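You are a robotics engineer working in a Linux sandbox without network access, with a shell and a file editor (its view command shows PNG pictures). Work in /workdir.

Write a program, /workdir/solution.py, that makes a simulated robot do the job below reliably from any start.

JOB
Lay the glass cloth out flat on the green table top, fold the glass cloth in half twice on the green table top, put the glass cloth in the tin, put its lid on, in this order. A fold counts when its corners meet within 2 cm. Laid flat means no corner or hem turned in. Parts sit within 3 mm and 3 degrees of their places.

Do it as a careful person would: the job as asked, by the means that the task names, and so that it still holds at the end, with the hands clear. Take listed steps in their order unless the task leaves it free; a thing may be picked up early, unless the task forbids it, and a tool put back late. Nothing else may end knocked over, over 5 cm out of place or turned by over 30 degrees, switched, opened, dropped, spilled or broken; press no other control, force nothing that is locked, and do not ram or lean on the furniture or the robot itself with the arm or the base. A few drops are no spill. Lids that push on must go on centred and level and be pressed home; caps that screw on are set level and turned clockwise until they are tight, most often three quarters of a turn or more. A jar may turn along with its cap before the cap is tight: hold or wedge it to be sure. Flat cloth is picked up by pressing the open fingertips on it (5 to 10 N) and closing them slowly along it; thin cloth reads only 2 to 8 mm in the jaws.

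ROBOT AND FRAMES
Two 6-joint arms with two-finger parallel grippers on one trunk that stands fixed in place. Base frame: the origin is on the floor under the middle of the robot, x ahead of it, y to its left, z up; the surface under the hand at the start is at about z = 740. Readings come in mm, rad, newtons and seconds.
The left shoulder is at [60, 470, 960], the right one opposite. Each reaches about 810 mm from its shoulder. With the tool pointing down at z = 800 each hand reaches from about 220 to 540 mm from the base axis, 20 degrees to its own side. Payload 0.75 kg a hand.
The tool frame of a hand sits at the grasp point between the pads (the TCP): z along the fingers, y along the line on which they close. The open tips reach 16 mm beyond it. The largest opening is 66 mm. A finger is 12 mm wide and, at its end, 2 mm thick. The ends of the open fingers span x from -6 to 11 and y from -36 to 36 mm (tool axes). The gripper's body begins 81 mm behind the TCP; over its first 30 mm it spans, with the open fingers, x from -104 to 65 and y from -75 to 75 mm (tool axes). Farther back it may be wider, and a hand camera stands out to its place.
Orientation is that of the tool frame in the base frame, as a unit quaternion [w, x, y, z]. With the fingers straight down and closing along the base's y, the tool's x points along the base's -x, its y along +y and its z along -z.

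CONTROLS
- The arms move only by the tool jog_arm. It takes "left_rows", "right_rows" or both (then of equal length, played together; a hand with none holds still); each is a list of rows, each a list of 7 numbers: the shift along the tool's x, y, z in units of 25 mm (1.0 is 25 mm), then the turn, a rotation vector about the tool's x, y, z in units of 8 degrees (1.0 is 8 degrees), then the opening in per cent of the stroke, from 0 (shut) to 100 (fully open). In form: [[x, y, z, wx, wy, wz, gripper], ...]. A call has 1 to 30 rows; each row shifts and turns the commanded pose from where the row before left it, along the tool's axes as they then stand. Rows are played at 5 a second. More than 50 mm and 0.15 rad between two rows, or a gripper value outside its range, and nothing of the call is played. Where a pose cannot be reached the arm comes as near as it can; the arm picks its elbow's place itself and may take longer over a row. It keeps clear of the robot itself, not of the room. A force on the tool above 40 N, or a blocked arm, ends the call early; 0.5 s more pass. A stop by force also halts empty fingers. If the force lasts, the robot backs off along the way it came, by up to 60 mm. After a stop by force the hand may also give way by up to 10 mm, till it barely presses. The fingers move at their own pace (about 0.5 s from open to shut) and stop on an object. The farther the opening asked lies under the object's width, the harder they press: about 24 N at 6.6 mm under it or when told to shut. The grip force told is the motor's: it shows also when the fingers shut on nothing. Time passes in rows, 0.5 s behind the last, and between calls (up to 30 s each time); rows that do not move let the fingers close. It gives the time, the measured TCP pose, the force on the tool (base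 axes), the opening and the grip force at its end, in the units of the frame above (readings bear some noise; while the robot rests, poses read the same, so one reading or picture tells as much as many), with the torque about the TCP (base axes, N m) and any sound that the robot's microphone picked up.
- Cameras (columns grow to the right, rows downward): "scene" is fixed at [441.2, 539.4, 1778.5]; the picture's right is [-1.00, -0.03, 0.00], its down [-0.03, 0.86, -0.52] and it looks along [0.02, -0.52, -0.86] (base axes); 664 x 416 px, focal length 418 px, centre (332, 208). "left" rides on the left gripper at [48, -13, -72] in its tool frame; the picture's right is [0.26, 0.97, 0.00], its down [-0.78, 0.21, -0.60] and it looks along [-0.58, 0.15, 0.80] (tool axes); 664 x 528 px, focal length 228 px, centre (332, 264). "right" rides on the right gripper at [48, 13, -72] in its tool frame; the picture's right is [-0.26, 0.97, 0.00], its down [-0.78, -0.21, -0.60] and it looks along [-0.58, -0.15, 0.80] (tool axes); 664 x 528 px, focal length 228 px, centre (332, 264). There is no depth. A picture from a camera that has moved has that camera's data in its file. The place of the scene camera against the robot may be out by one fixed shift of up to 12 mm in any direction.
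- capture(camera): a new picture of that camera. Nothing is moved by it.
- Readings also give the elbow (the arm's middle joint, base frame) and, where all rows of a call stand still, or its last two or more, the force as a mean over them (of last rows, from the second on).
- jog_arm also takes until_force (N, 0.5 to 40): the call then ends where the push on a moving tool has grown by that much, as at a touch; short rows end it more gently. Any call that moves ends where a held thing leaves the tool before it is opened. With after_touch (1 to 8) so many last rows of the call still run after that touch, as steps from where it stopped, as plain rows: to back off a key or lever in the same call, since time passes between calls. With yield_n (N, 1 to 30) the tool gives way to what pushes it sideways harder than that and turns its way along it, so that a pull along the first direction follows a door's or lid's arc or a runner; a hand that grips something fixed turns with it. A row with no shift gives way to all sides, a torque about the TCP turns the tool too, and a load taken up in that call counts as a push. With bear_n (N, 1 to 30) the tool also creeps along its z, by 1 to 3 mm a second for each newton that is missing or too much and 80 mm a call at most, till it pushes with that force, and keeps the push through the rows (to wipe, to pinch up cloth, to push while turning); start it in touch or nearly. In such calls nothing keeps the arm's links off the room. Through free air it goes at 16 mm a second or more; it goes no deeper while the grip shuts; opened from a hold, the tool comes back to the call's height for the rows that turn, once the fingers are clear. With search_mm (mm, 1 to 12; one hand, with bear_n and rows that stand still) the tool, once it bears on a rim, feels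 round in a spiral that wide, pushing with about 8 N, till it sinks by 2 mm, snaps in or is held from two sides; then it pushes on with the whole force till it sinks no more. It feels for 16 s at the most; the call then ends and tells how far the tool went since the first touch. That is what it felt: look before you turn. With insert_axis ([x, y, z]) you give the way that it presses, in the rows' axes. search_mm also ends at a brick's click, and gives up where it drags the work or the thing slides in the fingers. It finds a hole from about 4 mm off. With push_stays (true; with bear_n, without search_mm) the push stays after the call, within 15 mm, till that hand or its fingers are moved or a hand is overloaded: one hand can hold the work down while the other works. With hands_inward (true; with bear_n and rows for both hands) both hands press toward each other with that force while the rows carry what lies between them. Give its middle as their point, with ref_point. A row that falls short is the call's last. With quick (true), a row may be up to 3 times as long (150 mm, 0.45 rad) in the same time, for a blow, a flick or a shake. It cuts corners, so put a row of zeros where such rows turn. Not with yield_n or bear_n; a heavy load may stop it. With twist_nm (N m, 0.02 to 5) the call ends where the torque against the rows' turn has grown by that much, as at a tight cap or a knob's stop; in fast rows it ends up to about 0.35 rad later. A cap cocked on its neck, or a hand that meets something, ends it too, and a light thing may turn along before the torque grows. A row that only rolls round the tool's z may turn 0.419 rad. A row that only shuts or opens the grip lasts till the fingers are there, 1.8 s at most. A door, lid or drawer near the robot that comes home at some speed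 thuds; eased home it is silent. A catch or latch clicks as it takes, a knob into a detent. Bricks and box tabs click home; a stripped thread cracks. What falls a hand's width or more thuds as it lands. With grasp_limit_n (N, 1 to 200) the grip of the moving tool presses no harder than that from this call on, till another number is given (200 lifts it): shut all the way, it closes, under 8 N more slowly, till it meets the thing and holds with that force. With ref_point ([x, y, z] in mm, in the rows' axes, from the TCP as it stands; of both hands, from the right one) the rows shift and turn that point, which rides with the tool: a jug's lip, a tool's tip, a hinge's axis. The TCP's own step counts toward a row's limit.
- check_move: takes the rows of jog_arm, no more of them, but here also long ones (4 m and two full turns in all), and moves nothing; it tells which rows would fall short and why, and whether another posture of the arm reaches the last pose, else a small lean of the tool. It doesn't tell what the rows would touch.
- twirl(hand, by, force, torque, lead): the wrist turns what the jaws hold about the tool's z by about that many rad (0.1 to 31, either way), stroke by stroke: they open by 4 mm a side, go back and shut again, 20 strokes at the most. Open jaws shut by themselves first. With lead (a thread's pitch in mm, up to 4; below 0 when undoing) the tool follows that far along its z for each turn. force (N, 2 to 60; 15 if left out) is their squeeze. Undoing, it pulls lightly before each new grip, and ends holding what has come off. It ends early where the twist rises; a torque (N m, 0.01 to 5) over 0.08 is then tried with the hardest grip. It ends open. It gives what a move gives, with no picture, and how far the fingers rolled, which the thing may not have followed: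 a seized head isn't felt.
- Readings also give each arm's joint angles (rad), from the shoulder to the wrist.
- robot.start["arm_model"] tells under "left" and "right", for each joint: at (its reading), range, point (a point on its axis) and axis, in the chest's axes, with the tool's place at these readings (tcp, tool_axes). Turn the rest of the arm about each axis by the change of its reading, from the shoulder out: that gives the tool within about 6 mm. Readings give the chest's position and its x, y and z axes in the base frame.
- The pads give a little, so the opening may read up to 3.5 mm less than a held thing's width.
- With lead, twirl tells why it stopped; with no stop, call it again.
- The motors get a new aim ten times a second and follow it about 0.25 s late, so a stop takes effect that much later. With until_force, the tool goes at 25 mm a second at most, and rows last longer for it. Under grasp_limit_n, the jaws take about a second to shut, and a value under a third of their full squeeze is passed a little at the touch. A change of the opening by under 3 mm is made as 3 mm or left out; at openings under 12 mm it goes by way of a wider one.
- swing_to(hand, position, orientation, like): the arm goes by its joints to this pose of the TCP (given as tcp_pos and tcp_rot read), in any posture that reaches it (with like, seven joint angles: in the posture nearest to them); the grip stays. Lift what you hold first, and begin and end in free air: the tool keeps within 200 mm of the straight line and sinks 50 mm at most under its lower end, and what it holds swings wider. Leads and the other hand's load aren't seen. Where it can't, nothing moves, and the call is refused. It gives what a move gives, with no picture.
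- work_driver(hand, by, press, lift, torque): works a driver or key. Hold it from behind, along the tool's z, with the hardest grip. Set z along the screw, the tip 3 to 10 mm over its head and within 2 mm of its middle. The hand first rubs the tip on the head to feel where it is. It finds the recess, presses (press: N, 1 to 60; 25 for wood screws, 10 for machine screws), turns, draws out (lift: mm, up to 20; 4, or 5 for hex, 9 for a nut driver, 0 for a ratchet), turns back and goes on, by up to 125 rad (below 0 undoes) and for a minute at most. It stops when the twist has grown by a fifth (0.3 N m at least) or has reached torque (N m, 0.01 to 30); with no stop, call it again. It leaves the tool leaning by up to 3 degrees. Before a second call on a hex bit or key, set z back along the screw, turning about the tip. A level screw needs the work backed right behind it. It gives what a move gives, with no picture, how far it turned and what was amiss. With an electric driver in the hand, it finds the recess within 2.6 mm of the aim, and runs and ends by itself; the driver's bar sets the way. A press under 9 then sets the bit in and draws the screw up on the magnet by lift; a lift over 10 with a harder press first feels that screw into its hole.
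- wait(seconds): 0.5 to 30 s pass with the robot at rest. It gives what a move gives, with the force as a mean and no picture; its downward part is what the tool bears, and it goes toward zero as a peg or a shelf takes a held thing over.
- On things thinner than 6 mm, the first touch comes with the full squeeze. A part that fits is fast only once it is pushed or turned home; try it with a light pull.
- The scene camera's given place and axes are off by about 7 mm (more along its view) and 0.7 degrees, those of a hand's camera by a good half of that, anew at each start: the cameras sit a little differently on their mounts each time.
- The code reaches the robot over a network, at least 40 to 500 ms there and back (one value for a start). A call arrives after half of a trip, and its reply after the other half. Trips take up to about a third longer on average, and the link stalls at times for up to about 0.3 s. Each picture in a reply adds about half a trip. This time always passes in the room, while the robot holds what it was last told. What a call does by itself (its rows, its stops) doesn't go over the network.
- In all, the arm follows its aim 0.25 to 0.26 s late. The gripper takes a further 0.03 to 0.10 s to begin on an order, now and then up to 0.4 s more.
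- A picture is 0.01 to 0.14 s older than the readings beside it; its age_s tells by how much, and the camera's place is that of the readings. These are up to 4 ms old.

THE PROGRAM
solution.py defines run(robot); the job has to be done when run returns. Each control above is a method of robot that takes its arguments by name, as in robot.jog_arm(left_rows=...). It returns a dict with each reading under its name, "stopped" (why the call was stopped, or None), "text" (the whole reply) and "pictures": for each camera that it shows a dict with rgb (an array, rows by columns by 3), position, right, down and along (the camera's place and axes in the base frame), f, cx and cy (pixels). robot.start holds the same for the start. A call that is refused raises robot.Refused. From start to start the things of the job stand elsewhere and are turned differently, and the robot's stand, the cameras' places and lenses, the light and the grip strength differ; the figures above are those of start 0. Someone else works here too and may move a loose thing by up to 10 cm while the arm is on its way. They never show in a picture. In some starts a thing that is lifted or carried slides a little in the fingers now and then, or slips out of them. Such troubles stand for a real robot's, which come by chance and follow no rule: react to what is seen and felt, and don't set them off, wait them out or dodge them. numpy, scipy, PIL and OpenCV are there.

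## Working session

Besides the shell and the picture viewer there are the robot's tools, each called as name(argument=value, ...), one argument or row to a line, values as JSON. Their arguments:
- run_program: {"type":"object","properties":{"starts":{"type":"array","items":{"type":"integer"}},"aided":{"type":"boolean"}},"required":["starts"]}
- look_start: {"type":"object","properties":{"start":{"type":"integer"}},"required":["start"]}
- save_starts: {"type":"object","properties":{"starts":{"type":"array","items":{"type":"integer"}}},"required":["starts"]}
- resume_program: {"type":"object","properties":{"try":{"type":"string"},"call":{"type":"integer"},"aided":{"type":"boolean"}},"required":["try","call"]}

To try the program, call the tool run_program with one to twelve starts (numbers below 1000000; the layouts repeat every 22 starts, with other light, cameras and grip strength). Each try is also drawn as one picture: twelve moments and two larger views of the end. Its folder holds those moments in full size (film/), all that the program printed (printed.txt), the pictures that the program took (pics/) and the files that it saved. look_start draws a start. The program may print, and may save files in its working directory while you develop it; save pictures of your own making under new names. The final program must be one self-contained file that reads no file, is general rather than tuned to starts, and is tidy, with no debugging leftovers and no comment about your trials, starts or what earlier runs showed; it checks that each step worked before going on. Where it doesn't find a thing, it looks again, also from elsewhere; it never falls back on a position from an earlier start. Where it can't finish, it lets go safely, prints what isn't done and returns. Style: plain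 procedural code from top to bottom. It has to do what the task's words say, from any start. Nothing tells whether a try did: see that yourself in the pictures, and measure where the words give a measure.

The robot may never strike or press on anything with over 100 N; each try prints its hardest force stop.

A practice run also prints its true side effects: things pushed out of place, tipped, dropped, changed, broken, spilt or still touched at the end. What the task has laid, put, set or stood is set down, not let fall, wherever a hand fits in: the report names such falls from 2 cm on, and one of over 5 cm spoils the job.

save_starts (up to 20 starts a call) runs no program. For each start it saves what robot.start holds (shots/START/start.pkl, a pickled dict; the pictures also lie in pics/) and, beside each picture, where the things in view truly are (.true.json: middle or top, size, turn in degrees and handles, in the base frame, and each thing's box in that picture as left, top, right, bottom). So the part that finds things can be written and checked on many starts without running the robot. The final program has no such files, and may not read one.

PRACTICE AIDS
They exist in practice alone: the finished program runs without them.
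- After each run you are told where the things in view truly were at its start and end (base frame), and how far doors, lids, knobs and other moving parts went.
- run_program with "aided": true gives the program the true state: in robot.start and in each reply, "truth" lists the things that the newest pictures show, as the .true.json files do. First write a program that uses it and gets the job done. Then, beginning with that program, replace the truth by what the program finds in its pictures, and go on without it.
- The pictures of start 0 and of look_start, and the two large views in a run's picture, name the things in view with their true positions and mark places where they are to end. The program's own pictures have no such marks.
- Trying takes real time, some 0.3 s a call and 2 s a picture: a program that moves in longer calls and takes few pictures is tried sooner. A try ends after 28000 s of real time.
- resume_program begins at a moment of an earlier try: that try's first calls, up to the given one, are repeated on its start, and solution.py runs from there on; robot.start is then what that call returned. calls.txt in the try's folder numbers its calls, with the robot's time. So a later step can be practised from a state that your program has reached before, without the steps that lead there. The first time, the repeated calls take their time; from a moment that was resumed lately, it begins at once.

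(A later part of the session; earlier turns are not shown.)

```bash
cd /workdir; cat dev/parts/p5.py
```

```text
# ---------------------------------------------------------------- handling the cloth

NEAR_HEM = 258.0
CARRYING_ANGLES = np.mgrid[-120:121:10, -40:81:5, -40:41:10].reshape(3, -1)
CARRYING_AXES = tool_axes(*CARRYING_ANGLES)
# By what is pinched: its layers, the opening, the outer fingertip's inset and the least inset of the fingers' middle.
PINCHES = {"corner": (1, 32.0, -3.0, 9.0), "sheet": (1, 43.0, 0.0, 12.0),
           "strip": (2, STROKE, 0.0, 17.0), "end": (2, STROKE, 0.0, 55.0), "pad": (4, 28.0, -10.0, 0.0)}
TRIAL = {"force": 5, "rows": 5, "limit": {}}


def survey(centre=None):
    """Look at the whole cloth with both hands; returns its plan."""
    for attempt in range(4):
        if centre is None:
            if attempt:
                park(HANDS)
            view = table_view([snap("scene")], state["top"].mean(axis=0), 510, 3.0)
            if view["outline"] is None or view["area"] < 0.08 * CLOTH ** 2:
                continue
            centre = view["centre"]
        travel({hand: viewpoint(hand, at(centre + [0, SIDE[hand] * 125], TABLE), 370,
                                heading=-SIDE[hand] * 90, low=15) for hand in HANDS})
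        view = table_view([snap(camera) for camera in HANDS + ("scene",)], centre, 330, 1.5)
        true_cloth("survey")  #D
        if view["outline"] is None or view["area"] < 0.12 * CLOTH ** 2:
            centre = None
        elif np.linalg.norm(view["centre"] - centre) > 70 and attempt < 3:
            centre = view["centre"]
        else:
            return view
    raise Unfinished("the cloth is nowhere to be seen")


def spot_at(place, inward, edges, kind, care=1.0, **more):
    """How to pinch the cloth at a place on its outline, inside the edges that have these inward bearings.

    The fingers close along the last edge; care tells how much that matters.
    """
    layers, opening, margin, inset = PINCHES[kind]
    return dict(more, place=place, inward=inward, edges=np.array([direction(edge) for edge in edges]),
                heading=edges[-1], layers=layers, care=care, opening=opening, margin=margin, inset=inset)


def corner_spot(corner, toward, kind="corner", **options):
    """A spot in a corner, with the fingers closing along that edge which runs nearer to the bearing toward."""
    inward = corner["inward"]
    turn = np.copysign(45, wrapped(toward - inward))
    return dict(corner, **spot_at(corner["place"], inward, [inward + turn, inward - turn], kind, **options))


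def hem_spots(left, right, **options):
    """The spots at which the hands take a hem by its corners."""
    run = bearing(left["place"] - right["place"])
    return {"left": corner_spot(left, run + 180, **options), "right": corner_spot(right, run, **options)}


def pinch_place(spot, axes=None):
    """The place between the open fingertips."""
    closing = direction(spot["heading"] + 90 if axes is None else bearing(axes[:, 1]))
    insets = np.maximum(spot["margin"] + spot["opening"] / 2 * np.abs(spot["edges"] @ closing), spot["inset"])
    return spot["place"] + insets @ spot["edges"]


def plan_pinch(spots):
    """The tool axes with which the hands can pinch their spots together and their cost, or None."""
    turn, tilt = (grid.ravel() for grid in np.meshgrid(np.arange(-180, 180, 5), np.arange(-20, 41, 4)))
    tips, ways = {}, {}
    for hand, spot in spots.items():
        tips[hand] = at(pinch_place(spot), TABLE)
        heading = spot["heading"] + turn
        costs = (tilt ** 2 / 30 + 0.3 * np.abs(tilt)
                 + spot["care"] * np.abs(wrapped(turn, 180))
                 + 0.15 * np.maximum(np.abs(wrapped(heading - azimuth(hand, tips[hand]))) - 75, 0))
        ways[hand] = postures(hand, tips[hand], tool_axes(heading, tilt), costs, 12)
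    return keep_apart(tips, ways)


def over(spot, axes):
    return at(pinch_place(spot, axes), TABLE + 75) - at(axes[:, 2], 0) * 60, axes, STROKE


def hover_over(spots):
    """Bring the open hands over their spots. Returns the axes in which they are to pinch, or None."""
    axes, _ = plan_pinch(spots) or (None, None)
    arrived = axes and travel({hand: over(spots[hand], axes[hand]) for hand in spots}, height=865.0)
    return axes if arrived else None


def to_middle_line(view, spot, place):
    """The step along a spot's edge from a place on it to the cloth's middle line, which runs beside a stripe.

    It is nil for spots that are not meant to lie on that line.
    """
    if "stripe" not in spot:
        return np.zeros(2)
    steps = np.arange(-21, 21.1, 0.5)[:, None] * spot["stripe"]
    profile = gaussian_filter1d(redness(view, place + STRIPE / 2 * spot["stripe"] + steps, spot["inward"]), 5)
    note("stripe", steps[np.argmax(profile)] @ spot["stripe"], 100 * profile.max(), 100 * np.median(profile))  #D
    return steps[np.argmax(profile)] * (profile.max() > np.median(profile) + 0.02)


def spot_below(hand, spot):
    """Find the corner or edge of a spot again from close by. Returns the spot as seen, or None."""
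    view, inward = table_view([snap(hand)], spot["place"], 110, 0.7), direction(spot["inward"])
    costs = [(distance(c["place"], spot["place"]) + 0.3 * c["angles"][:2].mean()
              + 0.3 * abs(wrapped(c["inward"] - spot["inward"])), k, c)
             for k, c in enumerate(corners_of(view, widest=160))
             if distance(c["place"], spot["place"]) < 40 and abs(wrapped(c["inward"] - spot["inward"])) < 60]
    draw("hover" + hand[0], view, [spot["place"]], [(c["place"], c["place"] + 20 * direction(c["inward"])) for _, _, c in sorted(costs)[:1]])  #D
    note("corner", hand, spot["place"], costs and min(costs)[2])  #D
    if costs and len(spot["edges"]) == 2:
        return dict(spot, place=min(costs)[2]["place"])
    if view["outline"] is None or not view["seen"].any():
        return None
    offsets = view["outline"][view["seen"]] - spot["place"]
    nearest = offsets[np.argmin(np.linalg.norm(offsets, axis=1))]
    place = spot["place"] + nearest @ inward * inward
    return dict(spot, place=place + to_middle_line(view, spot, place)) if np.linalg.norm(nearest) < 18 else None


def holds_cloth(hand):
    return 0.35 < grip_width(hand) < 14


def upward_force(hand):
    return state["readings"].get(hand + "_mean force", state["readings"][hand + "_force"])[2]


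def press(places, floor=TABLE):
    """Lower the fingertips from just over a floor until they push on it.

    An arm gives way both up and outward, so its aim sinks and draws in alike.
    """
    free = {hand: upward_force(hand) for hand in places}
    out = {hand: place - state["shoulder"][hand][:2] for hand, place in places.items()}
    spring = {hand: (np.linalg.norm(out[hand]) / 430) ** 2 for hand in places}
    depths = {hand: TRIAL["force"] * spring[hand] - 1 for hand in places}
    for _ in range(4):
        move({hand: (at(places[hand] - 0.6 * (depths[hand] + 2) * unit(out[hand]), floor - depths[hand]), None, None)
              for hand in places}, speed=50, rest=3)
        weak = [hand for hand in places if upward_force(hand) - free[hand] < TRIAL["force"]]
        note("pressed", {hand: (pose_of(hand)[0] - at(place, TABLE), upward_force(hand) - free[hand]) for hand, place in places.items()})  #D
        if not weak:
            break
        depths.update({hand: depths[hand] + 2 + 2 * spring[hand] for hand in weak})


def close_slowly(spots):
    """Close the fingers a little with each row, so that the cloth rises between them.

    Two hands draw together meanwhile, lest their inner fingers tug at the cloth between them.
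    Returns by how much.
    """
    tips, drift = {hand: aim_of(hand)[0] for hand in spots}, {}
    for hand, spot in spots.items():
        closing = at(direction(bearing(aim_of(hand)[1][:, 1])), 0)
        toward = unit(tips.get(OTHER[hand], tips[hand]) - tips[hand])
        drift[hand] = (spot["opening"] / 2 - 2) * (closing @ toward) * closing - UP
    for _ in range(2):
        if follow({hand: [(tips[hand] + share * drift[hand], None, min(spot["opening"] * (1 - share) + 24 * share, state["opening"][hand] * STROKE / 100))
                          for share in np.linspace(0, 1, TRIAL["rows"] + 1)[1:]] for hand, spot in spots.items()}):
            break
    move({hand: (None, None, 14) for hand in spots}, **TRIAL["limit"])
    set_grip(spots, 0)
    return drift


def press_on(spots, axes):
    """Press the open fingertips on the cloth at spots. Returns the places that the hands aim at for it.

    A first descent shows how far the arms trail; the second comes the same way and allows for it.
    """
    def descend(places, **options):
        follow({hand: [(at(place + 9 * direction(azimuth(hand, place) + 90), TABLE + 42),
                        axes[hand], spots[hand]["opening"]), (at(place, TABLE + 24), None, None),
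                       (at(place, TABLE + 11 + 2 * spots[hand]["layers"]), None, None)]
                for hand, place in places.items()}, speed=130, **options)

    aims = {hand: pinch_place(spot, axes[hand]) for hand, spot in spots.items()}
    descend(aims)
    places = {hand: 2 * aim - pose_of(hand)[0][:2] for hand, aim in aims.items()}
    astray = dict(places)
    for _ in range(4):
        descend(astray, rest=3)
        note("landing", {hand: pose_of(hand)[0] - at(aim, TABLE) for hand, aim in aims.items()})  #D
        press(astray)
        for hand in list(astray):
            spot, shot = spots[hand], snap(hand)
            tip = pose_of(hand)[0][:2]
            miss = to_middle_line(table_view([shot], tip, 70, 0.7), spot, tip - spot["inset"] * spot["edges"][-1])
            if np.linalg.norm(miss) < 2.6:
                del astray[hand]
            else:
                astray[hand] = places[hand] = places[hand] + 0.8 * miss
        if not astray:
            break
    return places


def pinch(spots, places):
    """Close the fingers that press on spots, and lift the pleats a little."""
    state["pinched"].update({hand: pose_of(hand) for hand in spots})
    drift = close_slowly(spots)
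    note("closed", {hand: (pose_of(hand)[0] - at(place, TABLE), grip_width(hand)) for hand, place in places.items()})  #D
    move({hand: (at(place + drift[hand][:2], TABLE + 14), None, None) for hand, place in places.items()}, speed=60, rest=3)
    note("lifted", [grip_width(hand) for hand in places])  #D


def take(spots):
    """Look closely at spots and pinch them. Returns whether all are held."""
    def failed_at(hands):
        state["failed"] += [spots[hand]["place"] for hand in hands]
        state["misses"] += 1
        return False

    axes = hover_over(spots)
    seen = {hand: axes and spot_below(hand, spot) for hand, spot in spots.items()}
    if not all(seen.values()):
        return failed_at(hand for hand in spots if not seen[hand])
    if not all(within_reach(hand, at(pinch_place(spot, axes[hand]), TABLE), axes[hand])
               for hand, spot in seen.items()):
        axes = hover_over(seen)
        if not axes:
            return failed_at(spots)
    spots = seen
    pinch(spots, press_on(spots, axes))
    for _ in range(2):
        empty = [hand for hand in spots if not holds_cloth(hand)]
        if not empty:
            break
        note("EMPTY", empty)  #D
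        move({hand: over(spots[hand], axes[hand]) for hand in empty})
        for hand in empty:
            spot = spot_below(hand, spots[hand]) or spots[hand]
            spots[hand] = dict(spot, opening=min(spot["opening"] + 6, STROKE), inset=spot["inset"] + 4)
        again = {hand: spots[hand] for hand in empty}
        pinch(again, press_on(again, axes))
    empty = [hand for hand in spots if not holds_cloth(hand)]
    if empty:
        let_go(spots)
        return failed_at(empty)
    state["failed"], state["misses"] = [], 0
    return True


def draw_up(hands, floor=TABLE):
    """Raise the open fingers out of the cloth, and part the hands if they are close."""
    tips = {hand: at(aim_of(hand)[0], floor + 90) for hand in hands}
    room = {hand: 40 * unit(tips[hand] - tips.get(OTHER[hand], tips[hand])) for hand in hands}
    follow({hand: [(drawn_in(hand, tip, aim_of(hand)[1]), None, None)
                   for tip in (tips[hand] - 40 * UP, tips[hand] + room[hand] * (hands_apart() < 220))]
            for hand in hands}, speed=150)


def let_go(hands, floor=TABLE, opening=42):
    """Open the fingers just over a floor and draw them up."""
    move({hand: (at(aim_of(hand)[0], floor + 4 + 17 * abs(aim_of(hand)[1][2, 1])), None, None)
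          for hand in hands}, speed=100)
    set_grip(hands, opening)
    draw_up(hands, floor)


def sweep_out():
    """Let go of a hem and brush its corners outward."""
    tips = {hand: aim_of(hand)[0][:2] for hand in HANDS}
    move({hand: (at(tips[hand], TABLE + 3), None, None) for hand in HANDS}, speed=100)
    set_grip(HANDS, 24)
    move({hand: (at(tips[hand] + 38 * unit(tips[hand] - tips[OTHER[hand]]), TABLE + 8), None, None)
          for hand in HANDS}, speed=70)
    draw_up(HANDS)


def slide(start, shift, turn=0.0, floor=TABLE):
    """Press the open fingertips on the cloth at start, then slide and turn it on the floor."""
    shares = np.linspace(0, 1, 7)
    for hand in sorted(HANDS, key=lambda hand: -SIDE[hand] * (start[1] + shift[1] / 2)):
        headings = azimuth(hand, start) + (shares - 0.5) * turn
        tilts = [least_tilt(hand, at(start + share * shift, floor), heading, margin=8)
                 for share, heading in zip(shares, headings)]
        if None not in tilts:
            park([OTHER[hand]])
            travel({hand: (at(start, floor + 90), tool_axes(headings[0], max(tilts)), 60)})
            move({hand: (at(start, floor + 24), None, None)}, speed=100, rest=3)
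            press({hand: start}, floor + 4)
            follow({hand: [(aim_of(hand)[0] + at(share * shift, 0), tool_axes(heading, max(tilts)), None)
                           for share, heading in zip(shares, headings)]}, speed=60, rest=1)
            draw_up([hand], floor)
            return
    raise Unfinished("the cloth is out of reach")


def plan_carry(stations, start=None, upright=True, lean=0.0):
    """Paths through stations (tips by hand) that twist the held cloth least, and their cost.

    The hands stand upright if they can, or else keep the tilt of their pinch; their fingers lean away
    from the robot by lean. Stations out of reach are left out; the cost is then endless.
    """
    def run_of(tips):
        return bearing(tips["left"] - tips["right"]) if len(tips) == 2 else 0.0

    poses = dict(start or {hand: aim_of(hand) for hand in stations[0]})
    paths, total = {hand: [] for hand in poses}, 0.0
    first_run = run_of({hand: tip for hand, (tip, _) in poses.items()})
    grip = {hand: heading_of(axes) - first_run for hand, (_, axes) in poses.items()}
    tilts = {hand: 0.0 if upright else bearing(-state["pinched"][hand][1][2, ::-2]) for hand in poses}
    for tips in stations:
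        height = min(tip[2] for tip in tips.values()) - TABLE
        leaning = cv2.Rodrigues(-np.radians(lean) * at(direction(run_of(tips)), 0))[0]
        ways, weights = {}, [0.35 if upright else 2.5, 0, 0.25 if height > 45 else 2.0]
        for hand, (last_tip, last_axes) in poses.items():
            wanted = grip[hand] + run_of(tips)
            candidates = leaning @ about_z(wanted) @ CARRYING_AXES
            costs = (0.4 * angle_between(candidates, leaning @ tool_axes(wanted, tilts[hand]))
                     + weights @ np.abs(CARRYING_ANGLES) + 0.25 * angle_between(candidates, last_axes))
            unwinding = np.abs(wrist_roll(hand, tips[hand], candidates) - wrist_roll(hand, last_tip, last_axes))
            ways[hand] = postures(hand, tips[hand], candidates, np.where(unwinding < 130, costs, np.inf))
        plan = keep_apart(tips, ways)
        total += plan[1] if plan else np.inf
        if plan:
            for hand in poses:
                poses[hand] = tips[hand], plan[0][hand]
                paths[hand].append((*poses[hand], None))
    return paths, total


def carry(stations, speed, **options):
    """Take the held cloth through stations. Returns whether it is still held."""
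    paths, _ = plan_carry(stations, **options)
    if all(paths.values()):
        follow(paths, speed)
    return all(holds_cloth(hand) for hand in paths)


def dragging(ends, back, drop, floor=TABLE):
    """Stations on which cloth that hangs down by drop is dragged out from ends + back to ends."""
    return [{hand: at(end[:2] + share * np.asarray(back), floor + 7 + rise * drop)
             for hand, end in ends.items()} for share, rise in
            ((1.0, 1.11), (0.98, 1.02), (0.75, 0.82), (0.5, 0.55), (0.25, 0.24), (0.1, 0.07), (0.03, 0.01), (0, 0))]


def abreast(x, z, span):
    """Tips for both hands holding a hem crosswise, z over the table."""
    return {hand: np.array([x, state["middle"] + SIDE[hand] * span / 2, TABLE + z]) for hand in HANDS}


def hands_apart():
    return np.linalg.norm(pose_of("left")[0] - pose_of("right")[0])


# ---------------------------------------------------------------- laying it flat

def lies_flat(view, leeway):
    """Whether the cloth is a full square with straight hems and all its corners out."""
    corners = view["area"] > 0.9 * CLOTH ** 2 and rectangle(view, 0)
    note("flat?", corners and [np.array([c[k] for c in corners]) for k in ("side", "missing", "bend")])  #D
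    return (bool(corners) and view["area"] > (1.015 - 0.004 * leeway) * CLOTH ** 2
            and all(corner["side"] > CLOTH - 5 - leeway and corner["missing"] < 11 + leeway
                    and corner["bend"] < 7 + leeway for corner in corners))


def bluntness(corner):
    return np.maximum(corner["angles"] - 95, 0).mean()


def failures_at(corner):
    """A cost for each time that pinching has failed there."""
    return 20 * sum(distance(corner["place"], place) < 25 for place in state["failed"])


def likely_hems(view, luck):
    """The pairs of corners that most likely end one hem, the best first.

    In a heap the corners nearest the robot lie free. After the cloth has been laid,
    the corners that hung down (far: 1, near: -1) are truer than those that were held.
    """
    corners, around = corners_of(view), len(view["outline"])
    heaped = view["area"] < 0.45 * CLOTH ** 2
    for corner in corners:
        trailing = (corner["place"][0] - view["centre"][0]) * (state["hung"] or -heaped)
        corner["doubt"] = luck() + failures_at(corner) + (
            0.5 * bluntness(corner) - 0.4 * trailing if heaped else bluntness(corner) - 0.025 * trailing)
    options = []
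    for left in corners:
        for right in corners:
            gap = left["place"] - right["place"]
            apart = abs(wrapped(left["index"] - right["index"], around)) / around
            askew = abs(wrapped(bearing(gap) - 90))
            if 60 < np.linalg.norm(gap) < CLOTH + 25 and askew < 115:
                options.append((left["doubt"] + right["doubt"] + 0.2 * askew
                                + 200 * max(abs(apart - 0.24) - 0.06, 0),
                                hem_spots(left, right, care=0.3 if heaped else 1.0)))
    options.sort(key=lambda option: option[0])
    note("options", [(o[0], o[1]["left"]["place"], o[1]["right"]["place"]) for o in options[:3]])  #D
    draw("survey", view, [c["place"] for c in corners], [(o[1]["left"]["place"], o[1]["right"]["place"]) for o in options[:1]])  #D
    return [hem for _, hem in options[:5]]


def length_of(hem):
    return np.linalg.norm(hem["left"]["place"] - hem["right"]["place"])


def pull_corner(pulls):
    """Do the cheapest of the pulls (cost, corner, where to) that a hand can."""
    for _, corner, end in sorted(pulls, key=lambda pull: pull[0] + failures_at(pull[1])):
        if (end[0] < NEAR_HEM + 55 or square_distance(end, state["tin"]) < TIN_HALF + 35
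                or square_distance(end, state["lid"]) < LID_HALF + 25):
            continue
        spot, stations = corner_spot(corner, corner["inward"], care=0.1), [at(end, TABLE + 20)]
        for hand in sorted(HANDS, key=lambda hand: -SIDE[hand] * (corner["place"][1] + end[1])):
            plan = plan_pinch({hand: spot})
            if plan and plan_carry([{hand: stations[0]}], {hand: over(spot, plan[0][hand])[:2]})[1] < np.inf:
                note("pull", hand, corner["place"], end)  #D
                park([OTHER[hand]])
                if take({hand: spot}):
                    carry([{hand: tip} for tip in [aim_of(hand)[0] + 35 * UP] + stations], 120)
                    let_go([hand])
                return
    raise Unfinished("the cloth is out of reach")


def part_corners(view, hem):
    """Draw one end of a hem away from the other, so that there is room for both hands."""
    pulls = []
    for hand, corner in hem.items():
        for angle in range(0, 360, 20):
            for length in (90, 130):
                end = corner["place"] + length * direction(angle)
                gain = (np.linalg.norm(end - hem[OTHER[hand]]["place"])
                        + 0.3 * np.linalg.norm(end - view["centre"]))
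                remote = np.linalg.norm(end - [360.0, state["middle"] / 2])
                pulls.append((bluntness(corner) - gain + 0.3 * remote, corner, end))
    pull_corner(pulls)


def fetch_cloth(view, luck):
    """Draw the cloth by one corner toward where both hands reach it."""
    way = np.array([410.0, state["middle"] / 2]) - view["centre"]
    way = way if np.linalg.norm(way) > 40 else 90 * direction(180 + 10 * luck())
    pull_corner([(0.3 * bluntness(corner) - (corner["place"] - view["centre"]) @ unit(way) + luck(),
                  corner, np.maximum(corner["place"] + way + 25 * unit(way), [NEAR_HEM + 60, -np.inf]))
                 for corner in corners_of(view, widest=165)])


def stretch_hem():
    """Lift the cloth clear of the table and part the hands until its hem is just taut.

    Returns how far apart they are then, or None if the cloth slips out.
    """
    tips = {hand: aim_of(hand)[0] for hand in HANDS}
    span = min(hands_apart() - 8, CLOTH - 75)
    middle = (tips["left"] + tips["right"]) / 2
    lifted = {hand: middle + span / 2 * unit(tips[hand] - middle) + 80 * UP for hand in HANDS}
    held = carry([lifted, abreast(440, 200, span), abreast(440, 400, span)], 220)
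    while held and span < CLOTH + 40:
        span += 24 if span < CLOTH - 100 else 12
        held = carry([abreast(440, 400, span)], 120)
        note("span", span, hands_apart(), span - hands_apart())  #D
        if held and span - hands_apart() > 14:
            return hands_apart() + 2
    return span if held else None


def over_the_edge(end, span):
    """Stations on which the hanging cloth dips between table and stand and is drawn out to end.

    The table's edge wipes open what is turned under.
    """
    edge = state["top"][0, 0]
    return [abreast(x, z, span) for x, z in ((edge - 36, 365), (edge - 36, 250), (edge + 110, 205),
                                             (edge + 220, 100), (end - 45, 24), (end - 12, 10), (end, 7))]


def lay_out(span, inward):
    """Drag the hanging cloth onto the table and let go: away from the robot if that is asked for and can be done.

    Returns about where its centre lies.
    """
    ways = [] if inward else [over_the_edge(x, span) for x in (610, 595, 580)]
    ways += [dragging(abreast(NEAR_HEM + 10, 0, span), [x - NEAR_HEM - 10, 0], CLOTH - 10)
             for x in range(700, 400, -20)]
    stations = next((way for way in ways if plan_carry([way[0], way[-1]])[1] < 260), ways[-1])
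    start, end = stations[0]["left"][0], stations[-1]["left"][0]
    state["hung"] = 1 if start > end else -1
    note("lay", start, end)  #D
    if not carry(stations[:1], 200):
        return set_down()
    if carry(stations[1:], 200):
        sweep_out()
    else:
        let_go(HANDS)
    return np.array([end + np.clip(start - end, -CLOTH, CLOTH) / 2, state["middle"]])


def set_down():
    """After a slip, put back what a hand has barely lifted, or drag it out so that its corners come to show."""
    note("SLIPPED", {hand: (pose_of(hand)[0], grip_width(hand)) for hand in HANDS})  #D
    holding = [hand for hand in HANDS if holds_cloth(hand)]
    if len(holding) != 1:
        return let_go(holding) if holding else None
    hand, empty = holding[0], OTHER[holding[0]]
    tip, axes = aim_of(empty)
    move({empty: (drawn_in(empty, tip + [0, 60 * SIDE[empty], 60], axes), None, STROKE)})
    if aim_of(hand)[0][2] < TABLE + 170:
        carry([{hand: at(state["pinched"][hand][0], TABLE + 20)}], 120)
    else:
        park([empty])
        end = {hand: np.array([NEAR_HEM + 45, state["middle"] + 20 * SIDE[hand]])}
        carry(dragging(end, [330, 0], 1.25 * CLOTH), 200)
    let_go([hand])


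def turn_cloth(view, turn):
    """Turn the cloth about its centre, and draw that to the middle of the table."""
    note("TURN", view["centre"], turn)  #D
    on_cloth = view["outline"][np.argmin(distance(view["outline"], view["centre"]))]
    if cv2.pointPolygonTest(view["outline"].astype(np.float32), view["centre"].tolist(), False) > 0:
        on_cloth = view["centre"]
    slide(on_cloth, [420.0, max(state["middle"], beside_tin() + 245)] - view["centre"], turn)


def spread(view, luck):
    """One step toward a flat cloth: hang it by a hem and drag it out, or draw it to where that can be done.

    Returns about where it lies then, or None.
    """
    hems, centre = likely_hems(view, luck), view["centre"]
    hem = next((hem for hem in hems if plan_pinch(hem)), None)
    opened, may_pull = view["area"] > 0.6 * CLOTH ** 2, state["pulls"] < 2
    state["pulls"] += 1
    if state["misses"] > 1:
        turn_cloth(view, 45)
        centre, state["misses"] = None, 0
    elif hems and length_of(hems[0]) < 150 and abs(centre[1] - state["middle"] / 2) < 170 and may_pull:
        part_corners(view, hems[0])
    elif opened and hems and hem is not hems[0] and may_pull:
        turn_cloth(view, wrapped(180 - bearing((hems[0]["left"]["place"] + hems[0]["right"]["place"]) / 2 - centre)))
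        centre, state["hung"] = None, -1
    elif hem is None or hem is not hems[0] and may_pull:
        fetch_cloth(view, luck)
        centre, state["hung"] = None, 0
    elif take(hem):
        run = hem["left"]["place"] - hem["right"]["place"]
        inward = not opened or (centre - hem["right"]["place"]) @ [run[1], -run[0]] > 0
        inward = inward and not (state["hung"] > 0 and view["area"] > 0.93 * CLOTH ** 2 and state["lays"] > 1)
        state["lays"], state["pulls"], span = state["lays"] + 1, 0, stretch_hem()
        centre = lay_out(span, inward) if span else set_down()
    return centre
```

```bash
cd /workdir; cat dev/parts/p6.py dev/parts/p7.py dev/parts/p9.py
```

```text
# ---------------------------------------------------------------- folding

FOLD_END = 320.0
LEAN = 35.0
# By the layers that are pinched: the least and greatest width that the fingers read on a sound pleat.
SOUND_PLEAT = {1: (2.1, 3.2), 2: (4.05, 5.4)}


def middle_spots(view, corners, kind):
    """The spots at which the hands take the cloth on the line that halves its length.

    That line runs beside a stripe, on the side toward the end whose hem is red.
    """
    near_left, near_right, far_right, far_left = (corner["place"] for corner in corners)
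    left, right = (near_left + far_left) / 2, (near_right + far_right) / 2
    along = unit(far_left + far_right - near_left - near_right)
    across = bearing(along) + 90
    ends = [(near_right + 0.25 * (near_left - near_right), 1), (far_right + 0.25 * (far_left - far_right), -1)]
    near, far = (redness(view, end + way * np.arange(-2.0, 16.0)[:, None] * along, across).sum() for end, way in ends)
    note("ends", near, far)  #D
    stripe = along if near > far else -along
    return {"left": spot_at(left, across + 180, [across + 180], kind, care=5.0, stripe=stripe),
            "right": spot_at(right, across, [across], kind, care=5.0, stripe=stripe)}


def holding(centre, turn, span, z):
    """Tips for both hands holding a line of cloth, turned from crosswise by turn, z over the table."""
    return {hand: at(centre + SIDE[hand] * span / 2 * direction(turn + 90), TABLE + z) for hand in HANDS}


def lay_double(end, turn, drop):
    """Lift the pinched cloth until its halves hang together, by drop, and drag it out toward the robot.

    It goes on a curve that ends with the crease at end, turned by turn. The hems come down at a shallow angle,
    so that they trail. Returns whether the cloth is still held.
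    """
    left, right = (aim_of(hand)[0][:2] for hand in HANDS)
    middle, lie, span = (left + right) / 2, bearing(left - right) - 90, hands_apart()
    true_cloth("taken", True); note("grips", [grip_width(hand) for hand in HANDS], span); [snap(hand) for hand in HANDS]  #D
    length, high = 300 + span / 6 * np.radians(abs(turn)), drop + 42
    start = end + length * direction(turn / 2)

    def on_curve(stages):
        return [holding(end + share * length * direction(turn * (1 - share / 2)), turn * (1 - share), span, z)
                for share, z in stages]

    held = carry([holding(middle, lie, span, z) for z in (40, 120, high)], 120, upright=False)
    stations = [holding(middle + share * (start - middle), (1 - share) * lie, span, high) for share in (0.33, 0.67, 1)]
    held = held and carry(stations, 140, upright=False, lean=LEAN)
    pairs("HANG"); note("grips", [grip_width(hand) for hand in HANDS]); [snap(hand) for hand in HANDS]  #D
    held = held and carry(on_curve([(0.98, drop + 12), (0.7, drop - 9), (0.42, drop - 32), (0.18, 50),
                                    (0.07, 20), (0.02, 12), (0, 11)]), 140, upright=False, lean=LEAN)
    pairs("LAID"); note("grips", [grip_width(hand) for hand in HANDS])  #D
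    return held


def plan_folds():
    """For each fold: where its crease ends up and how far that is turned from crosswise.

    The strip lies askew, so that both hands get at its middle; the pad lies where the right hand gets at it.
    """
    edge = beside_tin()
    turn = 22.0 if state["middle"] > -20 else -22.0
    strip = max(edge + 175, 40.0) if turn > 0 else -40.0
    return (np.array([FOLD_END, strip]), turn), (np.array([FOLD_END, max(edge + 130, 45 * np.sign(turn))]), 0.0)


def centre_of(lay):
    return lay[0] + (CLOTH / 4 - 5) * direction(lay[1])


def pleats_sound(layers):
    """Lift the pleats a little and tell by their thickness whether all layers stay in them."""
    move({hand: (at(aim_of(hand)[0], TABLE + 32), None, None) for hand in HANDS}, speed=60, rest=6)
    note("SOUND", layers, [grip_width(hand) for hand in HANDS]); true_cloth("sound", True); [snap(hand) for hand in HANDS]  #D
    return all(SOUND_PLEAT[layers][0] < grip_width(hand) < SOUND_PLEAT[layers][1] for hand in HANDS)


def put_back():
    """Press the held pleats on the table and open the fingers there, which takes them apart again."""
    places = {hand: aim_of(hand)[0][:2] for hand in HANDS}
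    move({hand: (at(places[hand], TABLE + 14), None, None) for hand in HANDS}, speed=60, rest=3)
    press(places)
    set_grip(HANDS, 20)
    follow({hand: [(None, None, opening) for opening in (32, 44, 56, STROKE)] for hand in HANDS}, rest=2)
    draw_up(HANDS)


def stretch_strip(spots):
    """Press on both ends of the strip, whose middle line ran between spots, and pull its layers taut."""
    crease, opening = sorted((spot["place"] for spot in spots.values()), key=lambda place: place[0])
    along = spots["left"]["stripe"] * np.sign(spots["left"]["stripe"][1])
    ends = {}
    for hand in HANDS:
        inward = bearing(-SIDE[hand] * along)
        place = 0.35 * crease + 0.65 * opening + SIDE[hand] * CLOTH / 2 * along
        ends[hand] = spot_at(place, inward, [inward], "end")
    axes = hover_over(ends)
    true_cloth("put back", True)  #D
    if axes:
        press_on(ends, axes)
        move({hand: (aim_of(hand)[0] + at(SIDE[hand] * 32 * along, 0), None, None) for hand in HANDS}, speed=30, rest=2)
        note("stretched", hands_apart(), [state["readings"][hand + "_force"] for hand in HANDS])  #D
        move({hand: (at(pose_of(hand)[0], TABLE + 10), None, None) for hand in HANDS}, speed=60)
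        draw_up(HANDS)


def fold(spots, lay):
    """Lift the cloth by its middle line and lay it double. Returns whether that was done."""
    layers = spots["left"]["layers"]
    if not take(spots):
        return False
    if not pleats_sound(layers) and state["put back"] < 4:
        state["put back"] += 1
        put_back()
        if layers == 2:
            stretch_strip(spots)
        return False
    state["put back"], state["hung"] = 0, 1
    if lay_double(*lay, CLOTH / 2 + 13 - spots["left"]["opening"] / 2):
        let_go(HANDS, opening=STROKE)
    else:
        set_down()
    return True


def folded_corners(view, angle, length):
    """The corners of the cloth if it is half as wide as when flat and that long, else None.

    It is such a rectangle only if its layers lie on each other.
    """
    corners = rectangle(view, angle)
    note("folded?", corners and [np.array([c[k] for c in corners]) for k in ("side", "missing", "bend")])  #D
    if corners and all(-32 < corner["side"] - side < 22 and corner["missing"] < 24
                       for corner, side in zip(corners, (CLOTH / 2, length) * 2)):
        return corners
    return None

# ---------------------------------------------------------------- into the tin

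TIN_FLOOR = 744.0


def runway():
    """The bearing in which the tin's left wall faces, and where before it the folded cloth is to wait."""
    facing = 90 + wrapped(state["tin"][2], 90)
    return facing, state["tin"][:2] + (TIN_HALF + 72 + CLOTH / 4) * direction(facing)


def spine_spot(corners):
    """The spot in the middle of the folded cloth's spine, which is its near side; the fingers close across it."""
    near_left, near_right = (corner["place"] for corner in corners[:2])
    inward = bearing(near_left - near_right) - 90
    return dict(spot_at((near_left + near_right) / 2, inward, [inward], "pad", care=3.0), heading=inward + 90)


def draw_into_tin(spot):
    """Draw the folded cloth by its spine over the tin's wall, so that its layers stay on each other.

    Returns whether it was pinched.
    """
    park(["left"])
    if not take({"right": spot}):
        return False
    pairs("PADTAKEN"); note("grips", grip_width("right")); snap("right")  #D
    tin, facing = state["tin"], runway()[0]
    end = CLOTH / 4 - 12
    stations = [{"right": at(tin[:2] + ahead * direction(facing), z)} for ahead, z in (
        (TIN_HALF + 78, TABLE + 38), (TIN_HALF + 30, TIN_RIM + 32), (TIN_HALF - 20, TIN_RIM + 30),
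        (30, TIN_RIM + 8), (-30, TIN_FLOOR + 28), (10 - end, TIN_FLOOR + 16), (-end, TIN_FLOOR + 12))]
    carry(stations, 90, upright=False)
    pairs("INTIN"); note("grips", grip_width("right"))  #D
    let_go(["right"], TIN_FLOOR + 6, 26)
    return True


def lies_in_tin():
    """Look into the tin and draw in what hangs over its rim. Returns whether the cloth is in it."""
    for _ in range(4):
        measure_tin(state["tin"])
        tin = state["tin"]
        view = table_view([snap("right")], tin, 230, 1.0, TIN_RIM)
        draw("tin", view); pairs("TIN")  #D
        if view["outline"] is None or square_distance(view["centre"], tin) > TIN_HALF:
            return False
        off_centre = square_distance(view["outline"], tin)
        note("in tin", off_centre.max(), view["area"] / CLOTH ** 2)  #D
        if off_centre.max() < TIN_HALF - 2:
            return True
        outward = unit(view["outline"][off_centre > TIN_HALF - 3].mean(axis=0) - tin[:2])
        pull = min(off_centre.max() - TIN_HALF + 30, 70)
        slide(tin[:2] + pull / 2 * outward, -pull * outward, floor=TIN_FLOOR)
    raise Unfinished("the cloth hangs over the tin's rim")


# ---------------------------------------------------------------- putting the lid on

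SEATED = 41.0


def seen_from_above(kind, near, lift=0.0, tin=None):
    """The place (x, y, yaw) and lift of the tin or lid as the right hand's camera alone has them, or None.

    A tin (place, lift) under the lid may show beside it.
    """
    shot = snap("right")
    edge = blue_blobs(shot)[1]
    edge = edge[square_distance(on_plane(shot, edge, lift + (TIN_RIM if kind == "tin" else LID_PLATE)), near) < 135]
    true_thing("tin"); true_thing("tin lid")  #D
    if len(edge) < 100:
        return None
    off_tin = hull_distance(project(shot, solid("tin", *tin)), edge) if tin else np.inf

    def misfits(values):
        off = hull_distance(project(shot, solid(kind, values, values[3])), edge)
        return np.r_[np.minimum(off, off_tin), (values[3] - lift) / 2]

    fit = least_squares(misfits, np.r_[near, lift], loss="soft_l1", f_scale=0.5)
    note("above", kind, fit.x, np.percentile(np.abs(fit.fun), [50, 75, 90]), len(edge))  #D
    return (fit.x[:3], fit.x[3]) if np.percentile(np.abs(fit.fun), 75) < 1.5 else None


def meeting_place():
    """Where the lid lies within reach of both hands."""
    return np.array([345.0, max(0.0, beside_tin() + LID_HALF + 22), 0.0])


def put_lid_back():
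    """Take the lid that the right hand holds off the tin and set it down on the table."""
    high = KNOB_TOP + SEATED + 22
    follow({"right": [(at(aim_of("right")[0], high), None, None), (at(meeting_place(), high), None, None),
                      (at(meeting_place(), KNOB_TOP - 16), None, None)]}, speed=100)
    let_go_of_knob()


def let_go_of_knob():
    set_grip(["right"], 50)
    move({"right": (aim_of("right")[0] + 80 * UP, None, STROKE)}, speed=150)


def hand_lid_over():
    """Put the lid on the table where the right hand gets at it. Returns its place."""
    for _ in range(5):
        park(HANDS)
        lid = locate("lid")
        if distance(lid[:2], state["tin"][:2]) < 190:
            take_knob("right", state["tin"], SEATED + 5, meeting_place())
            put_lid_back()
        elif distance(lid[:2], meeting_place()[:2]) > 40 and lid[1] > meeting_place()[1] - 40:
            shift_lid("left", lid, [meeting_place()])
        else:
            return lid
    raise Unfinished("the lid cannot be brought to the tin")


def set_lid_on(lid, goal):
    """Carry the lid low to the tin and set it down on it at goal. Returns whether it got there."""
    lid = take_knob("right", lid)
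    lid = (seen_from_above("lid", lid) or [lid])[0]
    start, turn = pose_of("right")[0], about_z(wrapped(goal[2] - lid[2], 90))
    tip, axes = at(goal, SEATED) + turn @ (start - at(lid, 0)), turn @ aim_of("right")[1]
    gap = square_distance(solid("lid", lid)[:, :2], goal).min() - TIN_HALF - 35
    beside = start + max(gap, 0) * at(unit(goal[:2] - lid[:2]), 0)
    follow({"right": [(start + 30 * UP, None, None), (beside + 30 * UP, None, None)]}, speed=150)
    if holds_knob("right"):
        follow({"right": [(at(beside, tip[2] + 40), None, None), (tip + 40 * UP, axes, None)]}, speed=150)
        come_down("right", tip + 16 * UP, axes, tolerance=1.5)
        move({"right": (aim_of("right")[0] - 11 * UP, None, None)}, speed=40, rest=2)
        note("lowered", pose_of("right")[0] - tip, upward_force("right"))  #D
    arrived = holds_knob("right")
    let_go_of_knob()
    return arrived


def nudge_lid(lid, shift):
    """Shift the lid on the tin by closing the fingers round where its knob should be."""
    heading = azimuth("right", lid) + wrapped(bearing(shift) + 90 - azimuth("right", lid), 180)
    axes, z = tool_axes(heading), KNOB_TOP + SEATED - 13
    travel({"right": (at(lid, z + 75), axes, STROKE)})
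    come_down("right", at(lid, z), axes, tolerance=6.0)
    lid = (seen_from_above("lid", lid, SEATED) or [lid])[0]
    come_down("right", at(lid[:2] + shift, z), axes, tolerance=1.0)
    set_grip(["right"], KNOB_WIDTH + 14)
    set_grip(["right"], KNOB_WIDTH - 2)
    seen_from_above("lid", lid, SEATED); note("nudged", lid, shift, pose_of("right")[0], grip_width("right"))  #D
    let_go_of_knob()


def put_lid_on():
    """Put the lid on the tin and nudge it until it has sunk in where the tin stands.

    Both are measured from one and the same pose. A lid that lies level but far off
    is hooked over the tin's wall; it is set on anew, with an allowance for the miss.
    """
    def look(kind, *where):
        follow({"right": [(lookout + [0, 20, -40], about_z(6) @ axes, STROKE), (lookout, axes, None)]}, rest=2)
        return seen_from_above(kind, *where) or (None, None)

    allowance = np.zeros(3)
    for _ in range(5):
        lid = hand_lid_over()
        measure_tin(state["tin"])
        lookout, axes = at(state["tin"], TIN_RIM + 190), tool_axes(heading_of(knob_axes("right", lid)))
        tin, rim = look("tin", state["tin"])
        if tin is None or not set_lid_on(lid, tin + allowance):
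            continue
        for nudges in range(6):
            lid, lift = look("lid", tin, rim + SEATED, (tin, rim))
            note("LID", lid is not None and (lid - tin, lift - rim))  #D
            if lid is None:
                break
            off, sunk = distance(lid[:2], tin[:2]), lift < rim + SEATED + 1.8
            if sunk and off < 2.0 and abs(lid[2] - tin[2]) < 2:
                return
            if nudges == 0 and off < 14:
                allowance += 0.7 * (tin - lid)
            if off > (5.5 if sunk else 12) or abs(lid[2] - tin[2]) > 2:
                break
            nudge_lid(lid, max(off, 0 if sunk else 2.5) * unit(tin[:2] - lid[:2]))
    raise Unfinished("the lid does not sit square on the tin")


# ---------------------------------------------------------------- the job

STEPS = ("laying the cloth flat", "folding it twice", "putting it in the tin", "putting the lid on")
ROUNDS = 24


def begin(robot):
    start = robot.start
    state.clear()
    state.update({"robot": robot, "readings": start, "sightings": [], "table colour": {}, "adrift": set(),
                  "pinched": {}, "failed": [], "misses": 0, "put back": 0, "hung": 0, "pulls": 0, "lays": 0, "done": 0,
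                  "offsets": {camera: np.zeros(6) for camera in ("scene",) + HANDS},
                  "mount": {hand: np.zeros(3) for hand in HANDS},
                  "mounts seen": {hand: [] for hand in HANDS}})
    state["shoulder"] = {hand: np.add(start["chest position"], start["arm_model"][hand]["point"][1])
                         for hand in HANDS}
    state["aim"] = {hand: read_pose(hand) for hand in HANDS}
    state["opening"] = {hand: 100.0 for hand in HANDS}
    for hand in HANDS:
        prepare(hand, start["pictures"][hand])


def lay_fold_and_stow():
    """Look at the cloth and do what comes next for it, until it lies folded in the tin."""
    generator = np.random.default_rng(0)
    centre, folds, spreads, lie = None, 0, 0, 0.0
    first, second = plan_folds()
    for _ in range(ROUNDS):
        view = survey(centre)
        note("ROUND", folds, spreads, "area", view["area"] / CLOTH ** 2); draw("round", view); pairs("NOW"); dump_state("r%d" % _); out_of_time()  #D
        pad = folds == 2 and folded_corners(view, lie, CLOTH / 2)
        strip = folds > 0 and folded_corners(view, first[1] - np.sign(first[1]) * 90, CLOTH)
        flat = lies_flat(view, max(spreads - 4, 0)) and rectangle(view, 0)
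        spots = (strip or flat) and middle_spots(view, strip or flat, "strip" if strip else "sheet")
        centre = None
        if pad:
            state["done"], spine = 2, spine_spot(pad)
            measure_tin(state["tin"])
            lie, centre = runway()
            turn = wrapped(lie - spine["inward"])
            if distance(view["centre"], centre) > 30 or abs(turn) > 12:
                slide(view["centre"], centre - view["centre"], turn)
            elif draw_into_tin(spine) and lies_in_tin():
                return
        elif spots and plan_pinch(spots):
            centre, lay, state["done"] = view["centre"], second if strip else first, 1
            if fold(spots, lay):
                centre, folds, lie = centre_of(lay), 2 if strip else 1, 0.0
        elif strip:
            note("SLIDE", view["centre"], centre_of(first))  #D
            slide(view["centre"], centre_of(first) - view["centre"])
        else:
            centre = spread(view, lambda: generator.normal(0, 0.7 * spreads))
            folds, spreads, state["done"] = 0, spreads + 1, 0
    raise Unfinished("the cloth does not come to lie as it should")


def let_go_safely():
    """Lower what the hands still hold until it rests, and open them."""
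    for hand in HANDS:
        if state["opening"][hand] == 0:
            rest = KNOB_TOP - 22 if holds_knob(hand) else TABLE + 10
            move({hand: (at(aim_of(hand)[0], rest), None, None)}, speed=100, until_force=20)
            set_grip([hand], STROKE)
            move({hand: (aim_of(hand)[0] + 80 * UP, None, None)})


def run(robot):
    begin(robot)
    try:
        make_room()
        lay_fold_and_stow()
        state["done"] = 3
        put_lid_on()
    except (Unfinished, robot.Refused) as trouble:
        print("Not done: %s (%s)." % (", ".join(STEPS[state["done"]:]), trouble))
        note("UNFINISHED", trouble)  #D
        let_go_safely()
    park(HANDS)
    pairs("FINAL"); true_thing("tin"); true_thing("tin lid")  #D
```

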